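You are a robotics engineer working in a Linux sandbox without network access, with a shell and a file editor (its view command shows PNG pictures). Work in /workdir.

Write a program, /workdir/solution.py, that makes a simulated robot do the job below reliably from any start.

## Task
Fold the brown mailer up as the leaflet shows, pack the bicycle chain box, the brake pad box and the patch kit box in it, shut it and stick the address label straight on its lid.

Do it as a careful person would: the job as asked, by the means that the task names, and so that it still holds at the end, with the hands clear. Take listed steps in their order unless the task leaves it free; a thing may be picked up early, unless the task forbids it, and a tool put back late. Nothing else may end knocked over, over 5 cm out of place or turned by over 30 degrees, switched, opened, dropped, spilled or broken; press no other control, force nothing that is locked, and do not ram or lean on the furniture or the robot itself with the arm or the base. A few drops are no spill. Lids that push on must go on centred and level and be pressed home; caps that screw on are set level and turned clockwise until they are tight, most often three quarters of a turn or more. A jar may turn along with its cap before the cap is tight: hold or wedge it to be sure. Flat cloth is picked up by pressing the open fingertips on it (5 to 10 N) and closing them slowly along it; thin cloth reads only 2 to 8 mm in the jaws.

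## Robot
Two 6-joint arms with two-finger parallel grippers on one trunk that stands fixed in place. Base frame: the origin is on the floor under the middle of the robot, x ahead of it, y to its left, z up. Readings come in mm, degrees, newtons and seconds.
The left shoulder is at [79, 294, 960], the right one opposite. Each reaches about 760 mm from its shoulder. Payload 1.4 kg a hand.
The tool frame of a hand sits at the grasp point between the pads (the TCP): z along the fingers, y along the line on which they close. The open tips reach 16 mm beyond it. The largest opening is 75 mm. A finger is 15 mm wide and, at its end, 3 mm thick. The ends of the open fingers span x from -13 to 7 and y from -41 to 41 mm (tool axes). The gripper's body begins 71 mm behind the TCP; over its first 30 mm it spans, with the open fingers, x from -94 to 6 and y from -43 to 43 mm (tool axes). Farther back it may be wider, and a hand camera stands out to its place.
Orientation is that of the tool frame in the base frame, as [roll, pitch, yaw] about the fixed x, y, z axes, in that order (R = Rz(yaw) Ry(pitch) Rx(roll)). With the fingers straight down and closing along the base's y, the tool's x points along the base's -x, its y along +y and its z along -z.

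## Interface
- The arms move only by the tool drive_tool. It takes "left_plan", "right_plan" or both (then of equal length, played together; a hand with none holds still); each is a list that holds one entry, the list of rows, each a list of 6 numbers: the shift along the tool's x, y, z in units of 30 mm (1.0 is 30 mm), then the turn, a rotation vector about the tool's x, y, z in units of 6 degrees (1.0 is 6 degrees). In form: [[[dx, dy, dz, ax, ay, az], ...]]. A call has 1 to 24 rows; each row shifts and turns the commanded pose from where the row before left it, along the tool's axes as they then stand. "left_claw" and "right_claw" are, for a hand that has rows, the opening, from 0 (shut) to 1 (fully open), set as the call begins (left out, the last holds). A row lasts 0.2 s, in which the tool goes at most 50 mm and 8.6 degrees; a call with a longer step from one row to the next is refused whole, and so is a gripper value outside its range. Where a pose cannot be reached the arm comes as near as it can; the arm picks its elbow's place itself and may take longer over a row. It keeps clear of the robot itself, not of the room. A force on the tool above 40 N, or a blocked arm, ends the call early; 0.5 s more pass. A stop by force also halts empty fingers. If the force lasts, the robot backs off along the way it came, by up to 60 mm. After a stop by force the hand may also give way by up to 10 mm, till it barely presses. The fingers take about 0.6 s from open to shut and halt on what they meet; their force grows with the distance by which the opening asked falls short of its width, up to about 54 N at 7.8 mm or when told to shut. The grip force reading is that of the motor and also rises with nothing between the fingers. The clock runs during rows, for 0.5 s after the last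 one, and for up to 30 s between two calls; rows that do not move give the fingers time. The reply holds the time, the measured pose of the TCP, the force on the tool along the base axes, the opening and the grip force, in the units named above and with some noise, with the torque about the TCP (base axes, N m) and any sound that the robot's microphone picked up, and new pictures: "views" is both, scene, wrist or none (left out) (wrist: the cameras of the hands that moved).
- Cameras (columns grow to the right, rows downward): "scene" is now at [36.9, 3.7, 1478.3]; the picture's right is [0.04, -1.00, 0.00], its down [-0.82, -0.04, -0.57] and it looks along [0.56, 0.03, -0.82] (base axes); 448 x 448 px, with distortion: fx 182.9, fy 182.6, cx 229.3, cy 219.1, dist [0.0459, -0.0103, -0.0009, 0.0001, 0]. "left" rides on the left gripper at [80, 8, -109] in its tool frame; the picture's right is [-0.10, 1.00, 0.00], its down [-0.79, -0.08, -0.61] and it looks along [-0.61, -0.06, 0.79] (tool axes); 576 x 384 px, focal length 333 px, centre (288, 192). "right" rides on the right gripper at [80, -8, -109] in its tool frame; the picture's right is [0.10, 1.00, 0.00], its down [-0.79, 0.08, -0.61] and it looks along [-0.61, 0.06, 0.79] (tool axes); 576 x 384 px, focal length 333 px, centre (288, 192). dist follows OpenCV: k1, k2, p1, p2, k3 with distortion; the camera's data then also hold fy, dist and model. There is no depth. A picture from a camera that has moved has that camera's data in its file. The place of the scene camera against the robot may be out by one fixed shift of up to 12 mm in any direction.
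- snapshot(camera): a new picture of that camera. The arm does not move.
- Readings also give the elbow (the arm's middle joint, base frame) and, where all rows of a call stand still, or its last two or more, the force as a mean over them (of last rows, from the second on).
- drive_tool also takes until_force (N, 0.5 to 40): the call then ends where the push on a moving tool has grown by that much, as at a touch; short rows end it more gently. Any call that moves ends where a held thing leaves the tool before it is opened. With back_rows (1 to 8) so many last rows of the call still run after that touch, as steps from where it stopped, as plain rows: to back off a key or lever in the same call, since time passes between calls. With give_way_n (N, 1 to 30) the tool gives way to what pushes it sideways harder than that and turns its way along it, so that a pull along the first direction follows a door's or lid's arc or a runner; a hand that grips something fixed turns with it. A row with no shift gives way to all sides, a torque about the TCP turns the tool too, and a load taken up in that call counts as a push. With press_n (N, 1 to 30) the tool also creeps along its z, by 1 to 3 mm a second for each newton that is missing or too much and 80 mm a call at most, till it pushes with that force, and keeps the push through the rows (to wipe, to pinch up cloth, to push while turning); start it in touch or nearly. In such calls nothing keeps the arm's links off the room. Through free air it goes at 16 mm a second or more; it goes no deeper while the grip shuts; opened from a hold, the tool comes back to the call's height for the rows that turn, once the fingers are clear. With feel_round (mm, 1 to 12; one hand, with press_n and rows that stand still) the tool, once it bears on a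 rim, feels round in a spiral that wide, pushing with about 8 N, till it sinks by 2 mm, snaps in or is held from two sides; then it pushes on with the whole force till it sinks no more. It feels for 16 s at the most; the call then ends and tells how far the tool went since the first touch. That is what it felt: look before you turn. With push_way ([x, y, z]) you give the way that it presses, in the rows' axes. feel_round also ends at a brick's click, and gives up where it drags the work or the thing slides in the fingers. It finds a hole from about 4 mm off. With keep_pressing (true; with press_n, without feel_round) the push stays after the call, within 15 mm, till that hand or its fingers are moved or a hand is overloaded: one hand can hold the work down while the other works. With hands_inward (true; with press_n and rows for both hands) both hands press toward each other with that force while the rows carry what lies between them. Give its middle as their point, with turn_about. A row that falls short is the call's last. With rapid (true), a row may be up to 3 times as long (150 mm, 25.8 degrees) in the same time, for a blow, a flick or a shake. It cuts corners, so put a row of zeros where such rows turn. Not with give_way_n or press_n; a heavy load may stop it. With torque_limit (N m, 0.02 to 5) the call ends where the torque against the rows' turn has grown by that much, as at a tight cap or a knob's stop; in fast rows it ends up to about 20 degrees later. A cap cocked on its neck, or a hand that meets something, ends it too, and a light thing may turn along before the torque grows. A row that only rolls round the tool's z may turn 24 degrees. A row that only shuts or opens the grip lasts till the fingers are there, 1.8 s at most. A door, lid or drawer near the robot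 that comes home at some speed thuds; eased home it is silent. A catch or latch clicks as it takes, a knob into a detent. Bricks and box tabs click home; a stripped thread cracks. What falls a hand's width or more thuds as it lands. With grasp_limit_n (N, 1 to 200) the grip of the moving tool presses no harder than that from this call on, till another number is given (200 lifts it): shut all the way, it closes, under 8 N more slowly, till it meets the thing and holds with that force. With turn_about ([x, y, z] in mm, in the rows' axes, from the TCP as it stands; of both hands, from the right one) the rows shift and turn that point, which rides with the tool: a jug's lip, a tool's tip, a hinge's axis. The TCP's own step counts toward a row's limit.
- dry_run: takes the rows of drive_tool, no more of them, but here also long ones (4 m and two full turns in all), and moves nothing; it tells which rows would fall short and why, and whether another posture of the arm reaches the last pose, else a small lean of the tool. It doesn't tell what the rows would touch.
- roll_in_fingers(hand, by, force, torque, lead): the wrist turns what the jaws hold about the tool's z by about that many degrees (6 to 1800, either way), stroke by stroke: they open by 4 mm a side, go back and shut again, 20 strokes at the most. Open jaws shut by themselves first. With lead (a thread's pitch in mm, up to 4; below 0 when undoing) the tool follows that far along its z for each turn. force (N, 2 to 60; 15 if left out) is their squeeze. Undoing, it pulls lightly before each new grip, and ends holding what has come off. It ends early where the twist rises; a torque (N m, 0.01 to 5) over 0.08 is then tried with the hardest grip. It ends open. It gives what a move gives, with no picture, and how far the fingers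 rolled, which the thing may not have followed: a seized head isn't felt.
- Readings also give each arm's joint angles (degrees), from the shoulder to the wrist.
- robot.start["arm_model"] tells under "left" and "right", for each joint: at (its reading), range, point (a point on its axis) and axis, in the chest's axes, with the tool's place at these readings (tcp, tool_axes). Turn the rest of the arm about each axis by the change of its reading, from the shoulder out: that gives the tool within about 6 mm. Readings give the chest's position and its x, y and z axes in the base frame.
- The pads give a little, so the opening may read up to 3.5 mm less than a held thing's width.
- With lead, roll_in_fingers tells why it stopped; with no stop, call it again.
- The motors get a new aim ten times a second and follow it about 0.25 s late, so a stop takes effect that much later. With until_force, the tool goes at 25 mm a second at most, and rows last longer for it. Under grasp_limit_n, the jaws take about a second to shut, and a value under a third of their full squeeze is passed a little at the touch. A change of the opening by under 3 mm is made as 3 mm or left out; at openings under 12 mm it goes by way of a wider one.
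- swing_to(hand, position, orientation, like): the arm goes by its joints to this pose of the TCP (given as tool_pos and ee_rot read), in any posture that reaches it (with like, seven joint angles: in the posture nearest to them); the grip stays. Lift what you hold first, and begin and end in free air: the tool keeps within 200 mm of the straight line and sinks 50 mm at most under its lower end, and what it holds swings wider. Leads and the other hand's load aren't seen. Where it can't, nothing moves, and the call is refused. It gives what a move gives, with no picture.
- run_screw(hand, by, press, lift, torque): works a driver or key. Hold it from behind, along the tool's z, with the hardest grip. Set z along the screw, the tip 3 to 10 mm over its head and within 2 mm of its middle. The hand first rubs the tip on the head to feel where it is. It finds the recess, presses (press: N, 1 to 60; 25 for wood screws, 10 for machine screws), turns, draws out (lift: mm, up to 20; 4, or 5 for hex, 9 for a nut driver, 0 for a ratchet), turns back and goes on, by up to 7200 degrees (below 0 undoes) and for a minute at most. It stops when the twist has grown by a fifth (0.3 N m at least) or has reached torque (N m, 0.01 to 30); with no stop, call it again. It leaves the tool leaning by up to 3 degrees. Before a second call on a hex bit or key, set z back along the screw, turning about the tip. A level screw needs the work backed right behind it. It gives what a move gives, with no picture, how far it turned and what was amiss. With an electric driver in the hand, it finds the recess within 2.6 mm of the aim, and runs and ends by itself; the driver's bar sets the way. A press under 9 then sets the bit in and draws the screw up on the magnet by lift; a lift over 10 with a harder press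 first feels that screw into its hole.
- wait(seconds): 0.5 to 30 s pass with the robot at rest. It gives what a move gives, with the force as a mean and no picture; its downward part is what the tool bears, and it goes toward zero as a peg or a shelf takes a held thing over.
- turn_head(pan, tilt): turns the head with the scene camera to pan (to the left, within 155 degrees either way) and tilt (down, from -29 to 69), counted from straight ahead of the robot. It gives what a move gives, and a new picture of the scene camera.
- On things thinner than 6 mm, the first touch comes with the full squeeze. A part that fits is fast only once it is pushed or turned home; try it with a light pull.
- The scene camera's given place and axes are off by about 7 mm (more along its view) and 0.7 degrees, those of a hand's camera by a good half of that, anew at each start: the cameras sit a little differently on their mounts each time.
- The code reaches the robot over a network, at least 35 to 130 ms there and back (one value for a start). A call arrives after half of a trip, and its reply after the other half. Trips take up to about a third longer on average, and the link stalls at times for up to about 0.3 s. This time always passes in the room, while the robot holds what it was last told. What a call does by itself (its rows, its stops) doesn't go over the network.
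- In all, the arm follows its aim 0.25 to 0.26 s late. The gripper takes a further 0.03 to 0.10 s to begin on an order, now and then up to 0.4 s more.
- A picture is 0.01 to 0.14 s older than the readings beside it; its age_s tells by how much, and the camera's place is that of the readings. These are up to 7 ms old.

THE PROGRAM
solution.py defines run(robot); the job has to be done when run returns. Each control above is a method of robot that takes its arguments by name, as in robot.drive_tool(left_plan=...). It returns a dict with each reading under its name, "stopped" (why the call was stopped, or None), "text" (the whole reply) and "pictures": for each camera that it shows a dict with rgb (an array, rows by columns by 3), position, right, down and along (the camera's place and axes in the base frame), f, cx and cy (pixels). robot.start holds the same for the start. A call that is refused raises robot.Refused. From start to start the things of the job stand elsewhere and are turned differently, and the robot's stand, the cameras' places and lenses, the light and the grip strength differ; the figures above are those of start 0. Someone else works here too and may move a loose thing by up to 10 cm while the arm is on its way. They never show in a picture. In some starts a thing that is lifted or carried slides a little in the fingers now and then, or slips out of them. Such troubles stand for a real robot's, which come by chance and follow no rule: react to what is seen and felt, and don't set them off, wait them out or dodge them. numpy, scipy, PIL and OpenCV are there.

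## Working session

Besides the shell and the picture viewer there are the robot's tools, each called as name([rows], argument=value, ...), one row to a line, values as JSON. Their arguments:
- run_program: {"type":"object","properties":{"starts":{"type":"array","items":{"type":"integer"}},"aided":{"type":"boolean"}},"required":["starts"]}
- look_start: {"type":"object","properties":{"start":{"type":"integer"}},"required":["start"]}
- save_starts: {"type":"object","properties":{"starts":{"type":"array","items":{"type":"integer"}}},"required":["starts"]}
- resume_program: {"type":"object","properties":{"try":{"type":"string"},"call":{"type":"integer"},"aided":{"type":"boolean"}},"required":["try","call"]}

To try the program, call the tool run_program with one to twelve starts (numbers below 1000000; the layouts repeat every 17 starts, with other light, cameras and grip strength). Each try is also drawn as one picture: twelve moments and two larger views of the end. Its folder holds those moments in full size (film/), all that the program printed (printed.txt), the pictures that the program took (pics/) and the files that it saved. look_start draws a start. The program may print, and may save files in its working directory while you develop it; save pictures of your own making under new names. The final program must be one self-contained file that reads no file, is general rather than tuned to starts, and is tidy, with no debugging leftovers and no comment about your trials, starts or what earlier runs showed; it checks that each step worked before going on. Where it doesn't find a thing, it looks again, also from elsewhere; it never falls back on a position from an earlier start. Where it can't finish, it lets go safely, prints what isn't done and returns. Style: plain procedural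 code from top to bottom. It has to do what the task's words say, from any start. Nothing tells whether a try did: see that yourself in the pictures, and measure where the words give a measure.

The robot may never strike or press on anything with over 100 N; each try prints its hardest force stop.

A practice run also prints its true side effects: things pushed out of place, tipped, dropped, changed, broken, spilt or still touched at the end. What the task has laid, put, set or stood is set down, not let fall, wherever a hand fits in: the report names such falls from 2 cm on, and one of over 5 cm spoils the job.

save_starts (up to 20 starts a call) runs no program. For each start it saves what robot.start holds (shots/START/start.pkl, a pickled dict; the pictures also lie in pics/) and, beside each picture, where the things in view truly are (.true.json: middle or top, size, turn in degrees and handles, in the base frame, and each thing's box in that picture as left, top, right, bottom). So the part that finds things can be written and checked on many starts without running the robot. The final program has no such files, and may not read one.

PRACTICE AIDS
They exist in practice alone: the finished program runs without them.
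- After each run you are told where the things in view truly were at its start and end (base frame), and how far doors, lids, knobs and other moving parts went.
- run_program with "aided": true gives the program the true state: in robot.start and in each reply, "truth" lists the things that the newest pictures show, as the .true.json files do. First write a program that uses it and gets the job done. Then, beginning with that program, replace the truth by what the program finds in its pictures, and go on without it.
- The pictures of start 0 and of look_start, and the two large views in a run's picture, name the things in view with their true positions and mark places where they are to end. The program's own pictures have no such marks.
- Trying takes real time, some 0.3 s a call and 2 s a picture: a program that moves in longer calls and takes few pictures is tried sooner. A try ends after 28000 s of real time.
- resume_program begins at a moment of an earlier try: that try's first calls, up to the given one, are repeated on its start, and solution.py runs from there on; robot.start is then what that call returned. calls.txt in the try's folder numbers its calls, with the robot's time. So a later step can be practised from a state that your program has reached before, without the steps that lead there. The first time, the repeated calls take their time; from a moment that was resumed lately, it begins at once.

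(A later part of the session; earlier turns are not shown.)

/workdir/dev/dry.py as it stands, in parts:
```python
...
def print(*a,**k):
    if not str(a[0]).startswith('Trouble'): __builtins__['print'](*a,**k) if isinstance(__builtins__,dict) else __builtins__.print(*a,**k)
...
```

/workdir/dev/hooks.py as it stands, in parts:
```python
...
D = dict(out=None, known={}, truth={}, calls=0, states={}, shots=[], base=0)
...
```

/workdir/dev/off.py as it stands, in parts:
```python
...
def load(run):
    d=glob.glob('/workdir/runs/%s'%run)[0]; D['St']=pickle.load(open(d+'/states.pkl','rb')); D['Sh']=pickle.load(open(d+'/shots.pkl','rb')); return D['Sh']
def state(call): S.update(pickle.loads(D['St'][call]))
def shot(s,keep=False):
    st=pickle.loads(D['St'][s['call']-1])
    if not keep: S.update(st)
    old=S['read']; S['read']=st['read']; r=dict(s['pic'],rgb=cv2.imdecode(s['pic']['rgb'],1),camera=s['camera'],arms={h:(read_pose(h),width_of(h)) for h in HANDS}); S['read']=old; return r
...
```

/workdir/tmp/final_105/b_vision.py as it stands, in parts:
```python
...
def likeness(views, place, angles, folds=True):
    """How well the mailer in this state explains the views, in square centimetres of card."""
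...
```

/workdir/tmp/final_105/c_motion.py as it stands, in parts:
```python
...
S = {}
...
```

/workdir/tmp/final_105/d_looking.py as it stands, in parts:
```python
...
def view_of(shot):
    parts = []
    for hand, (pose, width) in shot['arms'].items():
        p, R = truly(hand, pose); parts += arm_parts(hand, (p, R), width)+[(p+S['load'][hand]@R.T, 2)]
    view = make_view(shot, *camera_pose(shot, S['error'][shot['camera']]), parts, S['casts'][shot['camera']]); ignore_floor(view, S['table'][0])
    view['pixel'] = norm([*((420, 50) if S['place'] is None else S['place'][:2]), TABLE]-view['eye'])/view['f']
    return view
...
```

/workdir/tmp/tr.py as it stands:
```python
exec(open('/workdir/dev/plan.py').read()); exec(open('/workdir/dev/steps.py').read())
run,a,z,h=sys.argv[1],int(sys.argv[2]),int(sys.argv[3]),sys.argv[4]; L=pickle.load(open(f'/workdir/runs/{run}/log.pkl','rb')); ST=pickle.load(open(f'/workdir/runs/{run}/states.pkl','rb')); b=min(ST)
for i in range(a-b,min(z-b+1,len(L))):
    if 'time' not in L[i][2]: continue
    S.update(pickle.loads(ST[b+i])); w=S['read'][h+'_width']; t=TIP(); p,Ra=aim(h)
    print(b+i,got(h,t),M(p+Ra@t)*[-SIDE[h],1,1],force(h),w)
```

```bash
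cd /workdir; cat dev/tr.py | head -30; python3 dev/tr.py 105_start621 975 993 2>&1 | cut -c1-200 | head -30; cat dev/hooks.py | cut -c1-220
```

```text
"""python3 dev/tr.py RUN first last"""
exec(open('/workdir/dev/off.py').read())
load(sys.argv[1])
for c in range(int(sys.argv[2]),int(sys.argv[3])+1):
    if c not in D['St']: continue
    state(c); r=S['read']; t=''
    for h in HANDS:
        if norm(pose_of(h)[0]-PARK[h][0])>30:
            p=aim_of(h); t+=' %s %s aim %s F%s w%.0f'%(h[0].upper(),got(h).round().astype(int),((p[0]+p[1]@TIP-spot(h,0*Z))@axes_for(h)).round().astype(int),(-np.array(r[h+'_wrist_force'])@axes_for(h)).round().astype(int),r[h+'_width'])
    print(c,' '.join(t.split()),'gap %d'%gap_between(other_arm('left'),other_arm('right')), 't%.0f'%r['time'])
975 R [224 96 80] aim [224 97 71] F[ 1 1 -2] w0 gap 226 t1532
976 R [224 96 80] aim [224 97 71] F[ 1 1 -2] w0 gap 226 t1532
977 R [225 96 82] aim [223 103 100] F[ 2 -6 5] w0 gap 224 t1534
978 R [220 98 84] aim [224 101 101] F[-1 5 1] w0 gap 221 t1536
979 R [226 94 84] aim [223 103 100] F[ 2 -3 3] w0 gap 226 t1538
980 R [218 100 85] aim [224 101 101] F[-2 6 0] w0 gap 217 t1541
981 R [229 92 86] aim [223 104 101] F[ 2 -3 3] w0 gap 227 t1544
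982 R [215 102 88] aim [224 101 101] F[-2 4 1] w0 gap 213 t1547
983 R [231 90 87] aim [223 105 103] F[ 3 -1 2] w1 gap 228 t1550
984 R [212 103 90] aim [224 101 104] F[0 4 2] w0 gap 209 t1553
985 R [230 88 87] aim [219 105 105] F[ 1 -2 2] w1 gap 227 t1557
986 R [207 104 91] aim [221 99 107] F[-1 3 3] w0 gap 204 t1560
987 R [229 86 88] aim [216 104 106] F[ 1 -2 2] w1 gap 226 t1564
988 R [203 104 92] aim [218 99 109] F[1 3 2] w0 gap 201 t1568
989 R [225 86 87] aim [213 104 107] F[2 0 1] w1 gap 223 t1572
990 R [200 103 92] aim [216 98 111] F[-1 2 3] w0 gap 198 t1576
991 R [204 66 85] aim [201 70 141] F[-1 -7 13] w0 gap 199 t1578
992 R [204 66 85] aim [201 70 141] F[-1 -7 13] w0 gap 199 t1578
993  gap 429 t1581
import pickle, traceback, time, sys
np.set_printoptions(precision=1, suppress=True, linewidth=250)
D = dict(out=None, known={}, truth={}, calls=0, states={}, shots=[], base=0)
KEY = {'front': 'fw', 'back': 'bw', 'lid': 'l', 'tuck': 'tf'}
for _h in HANDS: KEY.update({_h+' '+n: _h[0]+k for n, k in (('front ear', 'fe'), ('back ear', 'be'), ('wing', 'lw'), ('outer', 'ow'), ('top', 'wt'), ('inner', 'iw'))})
def fmt(v):
    if isinstance(v, (float, np.floating)): return '%.2f' % v if abs(v) < 1 else '%.1f' % v
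    if isinstance(v, list): return '['+' '.join(map(fmt, v))+']'
    return ' '.join(str(v).split())
def true_place(name='brown mailer'):
    t = D['truth'].get(name); return None if t is None else np.array([*t['centre'][:2], t['yaw']])
def true_angles(): return ' '.join('%s%s%d' % (k, '=' if k in D['fresh'] else '~', round(D['known'][k])) for k in KEY.values() if abs(D['known'].get(k, 0)) > 3)
def LOG(tag, *a):
    extra = ''
    if tag == 'route' and a[2] > 5 or tag in ('mount', 'things'): return
    if tag == 'errors': a = (a[0], a[1][:6], a[2][:6])
    if tag == 'route': a = (a[0], [int(i) for i in a[1]], a[2])
    if tag in ('look', 'sight', 'found') and D['known']:
        off = {k: S['angles'][n]-D['known'][k] for n, k in KEY.items() if k in D['fresh']}; e = S['place']-true_place(); e[2] = wrap(e[2])
        extra = 'at %s err %s %s' % (S['place'].round(), e, ' '.join('%s%+d' % (k, v) for k, v in off.items() if abs(v) > 4))+(' | '+true_angles() if tag == 'look' else '')
        if S['angles']['floor'] > 1: extra += ' tilt %.0f' % S['angles']['floor']
    elif tag == 'look' : extra = 'at %s ' % S['place'].round()+' '.join('%s=%d' % (k, S['angles'][n]) for n, k in KEY.items() if abs(S['angles'][n]) > 3)
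    if tag == 'look at' and D['known'] and a[1] is not None:
        t = true_place('address label' if a[0] == 'label' else a[0])
        if t is not None: e = a[1]-t; e[2] = wrap(e[2], 180); extra = 'err %s' % e
    if tag.startswith('@'):
        hand = a[0]; a = (hand[0], got(hand, *[x for x in a[1:2] if isinstance(x, np.ndarray)]).round(), (-np.array(S['read'][hand+'_wrist_force'])@axes_for(hand)).round(), 'w%.0f' % width_of(hand))+tuple(x for x in a[1:
        if D['known'] and not tag.startswith('@@'):
            old = dict(D['known']); S['robot'].snapshot(camera=hand); t = D['truth']['brown mailer']
            extra = ' '.join('%s=%d' % (k, round(v)) for k, v in D['known'].items() if abs(v-old.get(k, 0)) > 1.5)+' B%s t%d' % ((true_place()-S['place']+D.get('gauge', 0)).round().astype(int), t['tilt'])
    if tag == 'look' and D['known']: D['gauge'] = S['place']-true_place()
    print(D['base']+D['calls'], tag, *map(fmt, a), extra, file=D['out'], flush=True)
    if D.get('strict'):
        if tag == 'TROUBLE' or tag == 'STEP' and a[0] == D.get('step') and a[0][:4] not in ('movi', 'pack'): raise KeyError('strict')
        if tag == 'STEP': D['step'] = a[0]
class Recorder:
    def __init__(s, robot): s.r = robot; s.start = robot.start; s.Refused = robot.Refused
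    def __getattr__(s, n):
        def g(**k):
            D['states'][D['base']+D['calls']] = keep = pickle.dumps({k: v for k, v in S.items() if k != 'robot'})
            r = getattr(s.r, n)(**k); D['calls'] += 1; T = r.get('truth')
            if n == 'dry_run': return r
            if n == 'snapshot':
                if T:
                    now = {''.join(w[0] for w in t['name'].split()[2:]): t['now'] for t in T if 'now' in t and t['name'].startswith('brown')}
                    D['fresh'] = set(now) | D.get('fresh', set()); D['known'].update(now); D['truth'].update({t['name']: t for t in T})
                pic = dict(r['pictures'][k['camera']]); pic['rgb'] = cv2.imencode('.webp', pic['rgb'], [cv2.IMWRITE_WEBP_QUALITY, 101])[1]
                D['shots'].append(dict(call=D['base']+D['calls'], camera=k['camera'], pic=pic, known=dict(D['known']), truth=T, by=[f.name for f in traceback.extract_stack()[-5:-1]]))
            else:
                if not {'travel', 'park'} & {f.name for f in traceback.extract_stack()}: D['fresh'] = set()
                for l in r['text'].split('\n'):
                    if any(w in l for w in ('short', 'click', 'thud', 'topped', 'sound')): print(D['base']+D['calls'], '!!', l[-90:], file=D['out'], flush=True)
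            return r
        return g
def again(robot, run, call):
    S.update(pickle.loads(pickle.load(open('/workdir/runs/%s/states.pkl' % run, 'rb'))[call])); S['robot'] = robot; D['base'] = call; S.setdefault('casts', {k: [] for k in PARTS})
    if 'time' in robot.start: S['read'] = robot.start
job = globals().get('run')
def run(robot):
    D['out'] = open('out.txt', 'w'); t0 = time.time(); c0 = time.process_time()
    try: globals().get('main', job)(Recorder(robot))
    except Exception: print('CRASH', [(f.name, f.lineno) for f in traceback.extract_tb(sys.exc_info()[2])[-5:]], repr(sys.exc_info()[1])[:200], file=D['out'])
    finally:
        D['states'][D['base']+D['calls']] = pickle.dumps({k: v for k, v in S.items() if k != 'robot'})
        print('END calls', D['calls'], 'sim', S['read']['time'], 'real %d cpu %d' % (time.time()-t0, time.process_time()-c0), file=D['out'], flush=True)
        pickle.dump(D['states'], open('states.pkl', 'wb')); pickle.dump(D['shots'], open('shots.pkl', 'wb'))
def resume(robot, points):
    best = None
    for run, call in points:
        st = pickle.loads(pickle.load(open('/workdir/runs/%s/states.pkl' % run, 'rb'))[call]); d = norm(np.array(st['read']['right_tool_pos'])-robot.start['right_tool_pos'])+norm(np.array(st['read']['left_tool_pos'])-rob
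        if best is None or d < best[0]: best = (d, run, call)
    again(robot, *best[1:]); print('RESUMED', best, file=D['out'], flush=True)
def once(name, first):
    real = globals()[name]
    def patched(*a): globals()[name] = real; return first(*a)
    globals()[name] = patched
def TAB(tag, hand, cams=None):
    fresh = set()
    for c in cams or (hand,):
        D['fresh'] = set(); S['robot'].snapshot(camera=c); fresh |= D['fresh']
    k = D['known']; h = hand[0]; ow, wt, iw = [k.get(h+n, 0) for n in ('ow', 'wt', 'iw')]
    x = 88.4+55.2*cos(ow)+6.7*cos(ow+wt)+56.05*cos(ow+wt+iw); z = 55.2*sin(ow)+6.7*sin(ow+wt)+56.05*sin(ow+wt+iw)
    print(D['base']+D['calls'], tag, got(hand).round(), (-np.array(S['read'][hand+'_wrist_force'])@axes_for(hand)).round(), 'w%.1f g%.0f' % (width_of(hand), S['read'][hand+'_gripper_force']), '%.1f %.1f %.1f tab %.2f %.2
```

```bash
cd /workdir; for f in runs/10[2345]_start*/out.txt; do n=$(grep -c "@@rock" $f); l=$(grep -E "^[0-9]+ label " $f | head -1 | cut -d' ' -f3-); p=$(grep -E "^[0-9]+ pitch " $f | tail -1 | cut -d' ' -f3); [ -n "$l" ] && echo "$n $(basename $(dirname $f)) p$p $l"; done | sort -n
```

```text
1 102_start310 p28 0.37 [-18.2 -16. -0.3] 0.00 
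1 105_start626 p28 0.95 [ 0.5 1.4 -4.3] 33.2 
2 102_start315 p28 0.35 [-19.6 -14.8 0.8] 0.00 
2 104_start514 p28 0.73 [-0.6 -0.6 -4. ] 14.4 
4 102_start302 p28 0.03 [ 26.8 -28.4 -70.5] 0.00 
4 103_start411 p28 0.88 [2.2 5.5 4.5] 30.2 
4 103_start415 p40 0.92 [4.3 9.2 6. ] 29.4 
4 104_start512 p28 0.84 [4.5 6.5 2.6] 33.1 
4 104_start521 p28 0.87 [4.8 3.8 4.6] 30.0 
4 104_start523 p28 0.92 [-0.8 5.8 2.8] 12.7 
6 103_start402 p28 0.93 [ 4.5 2.7 -1.7] 31.9 
6 103_start405 p28 0.92 [1. 6.4 3.1] 23.7 
6 103_start409 p46 0.90 [1.1 9.1 9.1] 30.0 
6 103_start410 p28 0.93 [ 4.1 4.4 -0.8] 33.0 
6 103_start413 p28 0.92 [3.4 2.2 2.4] 26.6 
6 103_start414 p28 0.53 [-0.5 -2. 3. ] -1.3 
6 103_start418 p28 0.95 [7. 7.4 5.4] 30.1 
6 104_start511 p46 0.89 [ 2.9 10.1 6.7] 23.7 
6 104_start516 p28 0.88 [3.8 3.4 3.4] 30.0 
6 104_start520 p28 0.91 [5.2 8.1 3.5] 30.7 
6 104_start525 p28 0.91 [6.5 1.7 1.6] 31.9 
6 105_start613 p46 0.93 [4.8 4.8 4.9] 26.7 
6 105_start615 p28 0.92 [4.2 3.8 2.9] 29.7 
6 105_start617 p28 0.93 [4.5 4.5 3.3] 30.4 
6 105_start622 p28 0.87 [0.6 1.5 2.2] 30.0 
6 105_start625 p28 0.93 [ 3.2 -1.5 -2.6] 25.1 
6 105_start627 p28 0.89 [ 2.1 0.6 -1.7] 30.5 
7 103_start416 p28 0.89 [-0. 0. -3.5] 5.7 
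7 104_start522 p28 0.92 [ 1.4 -1.2 -4.8] 32.5 
7 105_start628 p28 0.93 [ 1.3 -3.4 -2.9] 13.5 
8 105_start612 p28 0.93 [ 2.1 1.5 -3.7] 32.9 
9 103_start408 p28 0.92 [ 3.5 3.5 -1.6] 33.7 
9 104_start519 p28 0.84 [-0. -2.3 -2.4] -1.0 
10 102_start301 p28 0.44 [-19.6 -15.6 0.2] 0.00 
10 102_start307 p46 0.35 [-19.6 -15.1 -0.2] 0.00 
11 104_start526 p28 0.91 [-0.3 1.4 -2.8] 15.0 
14 102_start309 p28 0.29 [-12.5 -11. 90. ] 0.00 
14 105_start621 p28 0.70 [ -9.2 -20.7 -59.3] -2.7 
25 105_start620 p28 0.88 [ 2.2 0.5 -2.3] 14.4 
```

```bash
cd /workdir; cat tmp/s19.py; cat tmp/s20.py; cat final/e_walls.py
```

```text
exec(open('/workdir/dev/off.py').read())
import os
out=[]
for run in sorted(glob.glob('/workdir/runs/10[12]_start*')):
    run=os.path.basename(run); Sh=load(run); L=open('/workdir/runs/%s/out.txt'%run).read().split('\n'); last=0; gauge=None
    for l in L:
        if not re.match(r'\d+ look \d',l): continue
        c=int(l.split()[0]); ss=[s for s in Sh if last<s['call']<=c and s['by'][-3:-1]==['look','shoot'] or last<s['call']<=c and 'look' in s['by'][-3:] and 'shoot' in s['by']][-2:]; last=c
        if len(ss)<2: continue
        shots=[shot(s) for s in ss]; state(max(k for k in D['St'] if k<=ss[0]['call']-4)); before=dict(S['angles']); state(ss[1]['call']-1); exp=dict(S['angles']); S['angles']=before
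        by=ss[0]['by']; T={t['name']:t for s in ss for t in s['truth']}
        if 'brown mailer' not in T: continue
        m=T['brown mailer']; true=np.array([*m['centre'][:2],m['yaw']]); g=gauge
        gauge=np.array([float(x) for x in re.search(r'err \[(.*?)\]',l)[1].split()])
        if S['held'] or len(S['packed'])==3:
            ch={k:v for k,v in exp.items() if abs(v-before[k])>1e-6}
            if 'shut_lid' in by: ch={'lid':90,'tuck':90}
            for s in shots: s['rgb']=cv2.imencode('.webp',s['rgb'],[cv2.IMWRITE_WEBP_QUALITY,101])[1]
            out.append((run,c,by,shots,pickle.dumps(dict(S)),ch,true,g,ss[-1]['known']))
pickle.dump(out,open('/workdir/tmp/looks.pkl','wb')); print(len(out)); import collections; print(collections.Counter(o[2][-3] if o[2][-3]!='look' else o[2][-4] for o in out), out[0][2])
exec(open('/workdir/dev/off.py').read())
new=read_mailer; newsa=search_angles; import ast
for f,n in (('/workdir/tmp/final_102/d_looking.py','read_mailer'),('/workdir/tmp/final_102/b_vision.py','search_angles')):
    s=open(f).read(); exec(ast.get_source_segment(s,[x for x in ast.parse(s).body if getattr(x,'name','')==n][0]))
old=read_mailer; oldsa=search_angles
for run,c,by,shots,St,ch,true,g,known in pickle.load(open('/workdir/tmp/looks.pkl','rb'))[int(sys.argv[1])::2]:
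    who=by[-3] if by[-3]!='look' else by[-4]
    if who not in sys.argv[2]: continue
    out=''
    for f,search_angles in ((old,oldsa),(new,newsa)):
        S.update(pickle.loads(St)); S['angles'].update({'front':90,'back':90} if len(S['locked'])==2 and f is new else {}); views=[view_of(dict(s,rgb=cv2.imdecode(s['rgb'],1))) for s in shots]; t=time.process_time(); share=f(views,ch); e=S['place']-true-g; e[2]=wrap(e[2])
        out+=' | %.2f %s %s (%.0fs)'%(share,e.round().astype(int),' '.join('%s%+d'%(k,S['angles'][n]-known[k]) for n,k in KEY.items() if k in known and abs(S['angles'][n]-known[k])>7 and (n in ch or n in('lid','tuck') and S['packed'])),time.process_time()-t)
    print(who,run[2:3],run[-3:],c,out,flush=True)
#: Holding the mailer down and moving it
TIP_EDGE = np.array([5, 0, 16.])
CREASES = {'front': np.array([0, -49.2, 1.5]), 'back': np.array([0, 49.2, 1.5]), 'side': np.array([88.4, 0, 1.5])}
def rising(wall, a):
    """The direction in which a wall points when it is folded up by a."""
    return {'front': -Y, 'back': Y, 'side': X}[wall]*cos(a)+Z*sin(a)
def blank(): return bool(max(S['angles']['front'], S['angles']['back']) < 25)
def expect(angles): S['angles'] = {**S['angles'], **angles}
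def press(hand, point, R, force, tip=TIP, height=45):
    """Holds the mailer down at a point with the shut fingertips, as hard as the soft arm allows."""
    travel(hand, put(hand, point+height*Z, R, tip), 0); sight(hand); pose = put(hand, point, R, tip); force *= 128/max(128, norm(pushing(hand, pose, -force*Z, tip)[0]-pose[0]))
    go(hand, moved(pose, 8*Z), pose, pushing(hand, pose, -force*Z, tip), step=8, rest=1); S['held'][hand] = pose
def release(hand, height=50):
    pose = S['held'].pop(hand); go(hand, pose, moved(pose, height*Z), step=12)
def hold_flap(hand, force): press(hand, np.array([114, 12, 3]), facing(hand, (-.533, .308, -.788), (-.5, -.866, 0)), force, height=25)
def hold_floor(hand):
    """Presses on the floor. The hand leans further to the front where its wrist would come down on the upright lid."""
    options = [(np.array([23, y, 3]), leaning(hand, 90, out, near)) for y, out, near in ((-3, 35.5, 7), (2, 33.5, 12), (7, 32, 17), (12, 30, 22))]
    def room(option): return min(-8, distance_to(mailer_blocks(), *arm_parts(hand, put(hand, *option), 0)[5]))
    press(hand, *max(options, key=room), 22)
def side_hand(hand, out, near=37): return facing(hand, (-sin(out)*cos(near), sin(near), -cos(out)*cos(near)), (-sin(out)*sin(near), -cos(near), -cos(out)*sin(near)))
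def hold_wall(hand):
    """Pinches a locked side wall and bears down on it."""
    def at(z): return put(hand, (85, 4-z/2, z), side_hand(hand, 0, 42))
    travel(hand, at(85), 34); sight(hand); go(hand, at(70)); settle(hand, at(70)); go(hand, at(38), step=10, rest=1); grip(hand, 0, 5, grasp_limit_n=30)
    require(3 < width_of(hand) < 14, 'the side wall is not between the fingers')
    pose = S['held'][hand] = pose_of(hand); force = 14
    while force > 8 and distance_to(BODY, *beads(hand, reading_for(hand, pushing(hand, pose, -force*Z)), 8)) < 2: force -= 1
    go(hand, pushing(hand, pose, -force*Z), step=8, rest=1); LOG('@wall', hand, force)
def leave_wall(hand):
    S['held'].pop(hand); relax(hand); grip(hand, 30, 3); withdraw(hand, 60); park(hand)
def slide(goal, force=8.):
    """Drags the mailer toward a place, at most 35 degrees round, with a fingertip of each hand."""
    start = S['place']; change = (goal-start)*1.12; change[2] = np.clip(wrap(goal[2]-start[2])*1.12, -35, 35); change[:2] *= min(1, 150/(norm(change[:2])+1))
    midway = rot_z(-start[2]-change[2]/2); across = midway@-Y; across *= min(105, 72/(abs(across[1])+1e-9)); ahead = 18*midway@X
    if S['angles']['back'] > 20: across, ahead = 125*X, 0*X
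    def touch(hand, share, R):
        place = start+change*share
        return with_tip(np.array([*place[:2], TABLE+CARD])+rot_z(place[2])@(ahead-SIDE[hand]*across), R)
    def room(turned):
        rooms = [7]
        for share in (0, .5, 1):
            poses = {hand: touch(hand, share, R) for hand, R in turned.items()}; arms = [beads(hand, moved(pose, 30*Z), 0) for hand, pose in poses.items()]
            rooms += [reach(hand, pose) for hand, pose in poses.items()]+[distance_to(blocks, *arm)/4 for arm in arms]+[gap_between(*arms)/3]
        return min(rooms+[distance_to(raised, *beads(hand, touch(hand, 0, R), 0))/2 for hand, R in turned.items() if raised])
    raised = [panel for panel in mailer_blocks() if panel[1][2] > TABLE+12]; blocks = fixed_blocks()+box_blocks(); leans = ((0, 15, 90), (0, 25, 90), (12, 25, 60), (12, 15, 60), (20, 30, 60), (20, 12, 30), (0, 35, 90))
    turned = max(({hand: turn([-SIDE[hand]*out, -near, 0])@rot_z(-SIDE[hand]*yaw)@DOWN for hand in HANDS} for near, out, yaw in leans), key=room)
    for hand, R in turned.items(): travel(hand, moved(touch(hand, 0, R), 45*Z), 0)
    sight('left'); count = int((norm(change[:2])+2.2*abs(change[2]))/10)+2; paths = {}
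    for hand, R in turned.items():
        def dragging(share, pull):
            onward = touch(hand, share+.5, R)[0]-touch(hand, share-.5, R)[0]
            return pushing(hand, touch(hand, share, R), force*(.55*pull*unit(onward)*min(1, norm(onward)/10)-Z))
        poses = [moved(touch(hand, 0, R), z*Z) for z in (35, 25, 16, 8, 0)]+[dragging(0, 0)]*3+[dragging(share, 1) for share in np.linspace(0, 1, count)]
        poses += [dragging(1, 1), dragging(1, 0)]+[moved(touch(hand, 1, R), z*Z) for z in (0, 10, 25, 45)]
        rows = [reading_for(hand, pose) for pose in poses]; paths[hand] = [row for a, b in zip([S['command'][hand]]+rows, rows) for row in (between(a, b, .5), b)]
    drive(paths); S['place'] = start+change/1.12; park(*HANDS); look()
def carry(goal):
    """Takes the front wall between the fingers and moves the mailer to a place."""
    def holding(hand, slant, share):
        pose = on_wall(hand, 'front', min(S['angles']['front'], 90), 25, 38, slant); middle = spot(hand, 0*Z); change = (goal-S['place'])*share; T = rot_z(change[2])
        return middle+change*[1, 1, 0]+T@(pose[0]-middle), T@pose[1]
    def room(option): return min(8, *[reach(option[0], holding(*option, share)) for share in (0, 1)], distance_to(surroundings(), *beads(option[0], holding(*option, 0), 30)))
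    hand, slant = max([(hand, slant) for slant in (35, 20, 50) for hand in HANDS], key=room)
    travel(hand, backed(holding(hand, slant, 0), 45), 30); sight(hand); go(hand, holding(hand, slant, 0), step=12); settle(hand, holding(hand, slant, 0)); grip(hand, 0, 5, grasp_limit_n=20)
    go(hand, *[moved(holding(hand, slant, share), sag(hand)) for share in (.25, .5, .75, 1)], step=10, twist=3, rest=1); settle(hand, holding(hand, slant, 1))
    S['place'] = goal; relax(hand); grip(hand, 30, 3); withdraw(hand, 50); park(hand); look()
def misplaced(goal, distance=14, angle=4): return norm((S['place']-goal)[:2]) > distance or abs(wrap(S['place'][2]-goal[2])) > angle
def bring_to(goal, distance=14, angle=4):
    for _ in range(8):
        if not misplaced(goal, distance, angle): return
        if S['angles']['front'] > 60: carry(goal)
        else: slide(goal)
    require(not misplaced(goal, 2*distance, 2*angle), 'the mailer could not be moved to a place to work on it')
#: The front and back walls. Card springs back by two fifths, so each crease is bent far past square
def tip_up():
    """With the back wall held down, lifts the front edge by friction so that the floor stays tilted."""
    hand = 'right'; force = 7.5; pivot = np.array([62, 49.2, 0])
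    R = facing(hand, (0, sin(6.5), -cos(6.5)), X); tip = finger(hand, R, 50, -Y)
    def arc(a, r): return put(hand, pivot+r*rising('front', a), R, tip)
    def push(a, r, inward, up): return pushing(hand, arc(a, r), way(hand, -inward*(rising('front', a)+.2*X)+up*rising('front', a+90)), tip)
    def radius(): return norm((got(hand, tip)-pivot)[1:])
    travel(hand, moved(arc(0, 162), 35*Z), 50); sight(hand)
    go(hand, moved(arc(0, 162), 6*Z), push(0, 162, 0, -2), step=8, rest=1)
    go(hand, push(0, 155, 1, -2), push(0, 155, .6*force, -2), step=6, rest=1)
    go(hand, push(0, radius(), force, -2), step=6, rest=1)
    for a in range(6, 47, 8): go(hand, push(a, radius(), force, 1.5 if a > 8 else .7), step=5)
    LOG('@tipped', hand, tip); pause(2); r = radius()
    go(hand, *[push(46-22*share, r, force*(1-share), 1.5*(1-share)) for share in (.25, .5, .75, 1)], arc(24, r+22), step=6)
    look({'floor': 20}, (hand,))
def wall_hand(hand, along, slant): return facing(hand, -cos(slant)*along-sin(slant)*X, cos(slant)*X-sin(slant)*along)
def on_wall(hand, wall, a, out, up, slant):
    """The pose that pinches a wall folded by a, this far out to the side and up from its crease."""
    sideways = np.interp(a, [120, 160], [0, -25]); edge = cos(sideways)*X+sin(sideways)*rising(wall, a+90); along = rising(wall, a)
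    return put(hand, CREASES[wall]+85*X+(out-85)*edge+up*along, facing(hand, -cos(slant)*along-sin(slant)*edge, cos(slant)*edge-sin(slant)*along))
def bend_pinched(hand, wall, hold, first, most, force, places):
    """Bends a pinched wall to the angle most and eases it back, moving the mailer through the two places meanwhile."""
    def bent(a, down): return pushing(hand, on_wall(hand, wall, a, *hold), -down*Z)
    def angle():
        normal = pose_of(hand)[1][:, 1]@axes_for(hand)
        return atan(-normal@rising(wall, 0), normal[2]) % 180
    start = S['place']; path = []; a = most
    for share in np.linspace(0, 1, 11):
        S['place'] = start+(places[0]-start)*min(1, 1.6*share); path.append(bent(first+(most-first)*share, force*share**2))
    go(hand, *path, twist=5, rest=1)
    for _ in range(3):
        if abs(most-angle()) > 1.5: a += most-angle(); go(hand, bent(a, force), rest=1)
    LOG('@bent', hand, angle()); pause(3); path = []
    for share in np.linspace(0, 1, 8):
        S['place'] = places[0]+(places[1]-places[0])*max(0, 2*share-1); path.append(bent(a+(.585*most+2-a)*min(1, 1.3*share), 0))
    go(hand, *path, rest=1); relax(hand); grip(hand, 30, 3); withdraw(hand, 60)
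def raise_walls():
    """Tilts the floor up, takes the front wall and stands the mailer on its back wall, which bends both creases."""
    bring_to(S['stages']['flat'], 12, 3); hand = 'right'; bent = S['angles']['floor']+S['angles']['back']
    press('left', np.array([34, 96, 3]), facing('left', (-.78, -.19, -.596), X), 22, TIP_EDGE)
    if bent > 8: look({'floor': bent, 'back': 0}, (hand,))
    for _ in range(2):
        if S['angles']['floor'] < 12: tip_up()
    tilt = S['angles']['floor']; require(tilt >= 12, 'the front edge did not stay up')
    def carrying(a, wall=None):
        along = rising('front', np.interp(a, [20, 55, 90, 112], [45, 66, 92, 112]) if wall is None else wall)
        return put(hand, CREASES['back']+55*X+98.4*rising('front', a)+28*along, wall_hand(hand, along, 35))
    def taking(): return put(hand, CREASES['back']+55*X+126.4*rising('front', tilt), wall_hand(hand, rising('front', 48), 35))
    travel(hand, backed(taking(), 70), 40); sight(hand); go(hand, taking(), step=12); settle(hand, taking()); grip(hand, 0, 5)
    track(hand, *[carrying(a) for a in (22, 34, 46, 58, 70, 80, 90, 98, 105, 105)]); LOG('@stood', hand); pause(3)
    ease(hand, *[carrying(a) for a in (95, 80, 66)], step=12); expect({'floor': 66})
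    release('left', 20); go('left', put('left', (110, 96, 80), aim_of('left')[1], TIP_EDGE)); park('left')
    go(hand, *[carrying(a, 70) for a in (50, 35, 20, 10, 5)], step=12); S['place'] = S['stages']['stood']; expect({'floor': 0})
    go(hand, carrying(5, 70), carrying(0, 70), step=8, twist=3, rest=1)
    bend_pinched(hand, 'front', (55, 28, 35), 70, 85, 4, [S['place']]*2); expect({'front': 47, 'back': 50}); park(hand); look()
def fold_back():
    """Pinches the back wall by its left ear and bends it over."""
    bring_to(S['stages']['stood'], 35, 9); hand = 'left'; rest = S['angles']['back']; a = max(rest, 52); hold = (97, 42, 57)
    def taking(): return moved(on_wall(hand, 'back', a, *hold), way(hand, 80*(rising('back', rest)-rising('back', a)))*[1, 1, .3])
    travel(hand, backed(taking(), 50), 40); sight(hand); settle(hand, backed(taking(), 50)); track(hand, backed(taking(), 25), taking()); grip(hand, 0, 5)
    bend_pinched(hand, 'back', hold, a, 152, 7, [S['stages']['over'], S['stages']['work']-[-2, -4, 4]]); expect({'back': 84}); park(hand); look()
def fold_front():
    """Pushes the front wall over with a fingertip while the other hand holds a side flap."""
    bring_to(S['stages']['work']); hold_flap('left', 28); hand = 'right'; R = wall_hand(hand, rising('front', 54), 25); first = min(S['angles']['front']-18, 70)
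    def behind(a): return put(hand, CREASES['front']-45*X+46*rising('front', a)-4.5*rising('front', a+90), R)
    travel(hand, backed(behind(first), 50), 0); sight(hand); go(hand, behind(first), step=12)
    track(hand, *[behind(a) for a in np.linspace(first, 151, 9)[1:]]); arrive(hand, behind(151)); LOG('@front', hand); pause(3)
    ease(hand, *[behind(a) for a in np.linspace(151, 85, 6)[1:]], step=10); go(hand, behind(70), backed(behind(70), 50))
    expect({'front': 87, **{hand+' front ear': -13 for hand in HANDS}}); park(hand); release('left', 25); park('left'); look()
#: The ears. Each row of a table gives a fold angle and how the hand leans there
EAR_LEANS = {'back': [(-15, 25, 36, 27), (20, 12, 42, 27), (60, -8, 44, 28), (100, -24, 47, 29), (135, -32, 48, 30)], 'front': [(0, -45, 42, 26), (70, -30, 48, 22), (145, -30, 50, 20)]}
def lean_from(table, hand, a):
    angles, *leans = zip(*table)
    return leaning(hand, *[np.interp(a, angles, column) for column in leans])
def behind_ear(hand, wall, upright, a, out):
    """The shut fingertips behind an ear that is folded by a, this far out from its crease. At the back they slide down at the end, which keeps the wall up."""
    up = np.interp(a, [70, 110, 142], [30, 26, 14]) if wall == 'back' else 15; inward = rising(wall, upright+90); outside = sin(a)*X-cos(a)*inward; R = lean_from(EAR_LEANS[wall], hand, a)
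    return put(hand, CREASES[wall]+85*X+up*rising(wall, upright)+out*(cos(a)*X+sin(a)*inward)+1.5*outside, R, nose(hand, R, -outside))
def fold_ear(hand, wall):
    """Comes round an ear's end and pushes it round from behind. Its wall gives way a little at first."""
    def behind(a):
        gives = min(10, 91-rest)*np.interp(a, [first+15, first+45, 90, 140], [0, 1, .7, 0])
        return behind_ear(hand, wall, rest+gives, a, np.interp(a, [first, first+15], [55 if wall == 'back' else 44, 36]))
    seen = S['angles'][hand+' '+wall+' ear']; first = seen-34 if seen > 18 else -24 if wall == 'back' else -38; rest = S['angles'][wall]
    travel(hand, backed(behind(first), 50), 0); sight(hand); settle(hand, backed(behind(first), 50)); offset = sag(hand); go(hand, moved(behind(first), offset), step=12); LOG('@@start', hand)
    go(hand, *[moved(behind(a), offset) for a in np.linspace(first+15, 128, 10)], step=5); LOG('@@mid', hand); track(hand, behind(142), limit=6); arrive(hand, behind(142), 2, 3, limit=6); LOG('@ear', hand); pause(2)
    ease(hand, *[behind(a) for a in (120, 97, 75)], step=10); go(hand, behind(60), backed(behind(60), 55)); expect({hand+' '+wall+' ear': 79})
def open_ears(hand): return [wall for wall in ('back', 'front') if S['angles'][hand+' '+wall+' ear'] < 67 and S['angles'][hand+' outer'] < 20]
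def fold_ears(hand):
    holder = OTHER[hand]; bring_to(S['stages']['work'])
    if holder in S['locked']: hold_wall(holder)
    elif S['angles'][holder+' outer'] > 12: hold_floor(holder)
    else: hold_flap(holder, 18)
    for wall in open_ears(hand): fold_ear(hand, wall)
    park(hand)
    if holder in S['locked']: leave_wall(holder)
    else: release(holder); park(holder)
    look()
```

```bash
cd /workdir; cat > tmp/s42.py <<'E'
exec(open('/workdir/dev/off.py').read())
import os
for run in sorted(glob.glob('/workdir/runs/'+sys.argv[1])):
    run=os.path.basename(run); Sh=load(run); L=open('/workdir/runs/%s/out.txt'%run).read().split('\n'); last=0; out=[]
    for l in L:
        if not re.match(r'\d+ look \d',l): continue
        c=int(l.split()[0]); ss=[s for s in Sh if last<s['call']<=c and 'look' in s['by'][-3:] and 'shoot' in s['by']]; last=c
        if len({s['camera'] for s in ss})<2 or c not in D['St']: continue
        state(c)
        if not S['locked'] or S['shut']: continue
        shots=[shot(s,True) for s in ss[-3:] if s['call']>c-11]; state(ss[-1]['call']-1); lk=set(S['locked']); state(c); views=[view_of(s) for s in shots]
        for hand in sorted(lk):
            base=likeness(views,S['place'],S['angles'],False)
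            g=max(likeness(views,S['place'],{**S['angles'],hand+' outer':o,hand+' top':56,hand+' inner':62},False) for o in (45,55,65))-base
            out.append((round(g/len(views),1),c,hand[0]))
    print(run,len(out),sorted(out)[::-1][:4],flush=True)
E
(python3 tmp/s42.py '105_start6[01]*' > tmp/o1.txt 2>&1 & python3 tmp/s42.py '105_start62*' > tmp/o2.txt 2>&1; wait); cat tmp/o1.txt tmp/o2.txt
```

```text
105_start612 15 [(-12.9, 522, 'l'), (-13.1, 477, 'l'), (-13.3, 553, 'l'), (-14.1, 477, 'r')]
105_start613 15 [(-12.1, 551, 'r'), (-12.9, 623, 'r'), (-13.6, 593, 'r'), (-13.7, 551, 'l')]
105_start615 16 [(-12.3, 559, 'r'), (-12.7, 602, 'r'), (-13.6, 633, 'r'), (-14.9, 559, 'l')]
105_start617 15 [(-11.7, 483, 'r'), (-12.9, 559, 'l'), (-13.0, 532, 'r'), (-13.1, 532, 'l')]
105_start619 27 [(30.4, 560, 'l'), (29.8, 805, 'l'), (29.6, 729, 'l'), (28.5, 757, 'l')]
105_start620 17 [(-10.8, 561, 'r'), (-11.0, 455, 'r'), (-11.7, 633, 'r'), (-12.1, 603, 'r')]
105_start621 18 [(-10.8, 581, 'r'), (-11.1, 626, 'r'), (-11.6, 657, 'r'), (-13.7, 467, 'r')]
105_start622 17 [(-10.1, 523, 'r'), (-12.2, 629, 'r'), (-12.5, 661, 'r'), (-13.5, 523, 'l')]
105_start625 15 [(-12.4, 659, 'r'), (-12.5, 584, 'r'), (-12.7, 627, 'r'), (-13.5, 476, 'r')]
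105_start626 17 [(-12.5, 542, 'r'), (-12.7, 588, 'r'), (-12.8, 602, 'r'), (-13.4, 642, 'r')]
105_start627 17 [(-13.4, 565, 'r'), (-13.6, 620, 'r'), (-13.7, 651, 'r'), (-13.7, 565, 'l')]
105_start628 21 [(-10.6, 532, 'r'), (-11.7, 577, 'r'), (-12.4, 622, 'r'), (-13.2, 608, 'r')]
```

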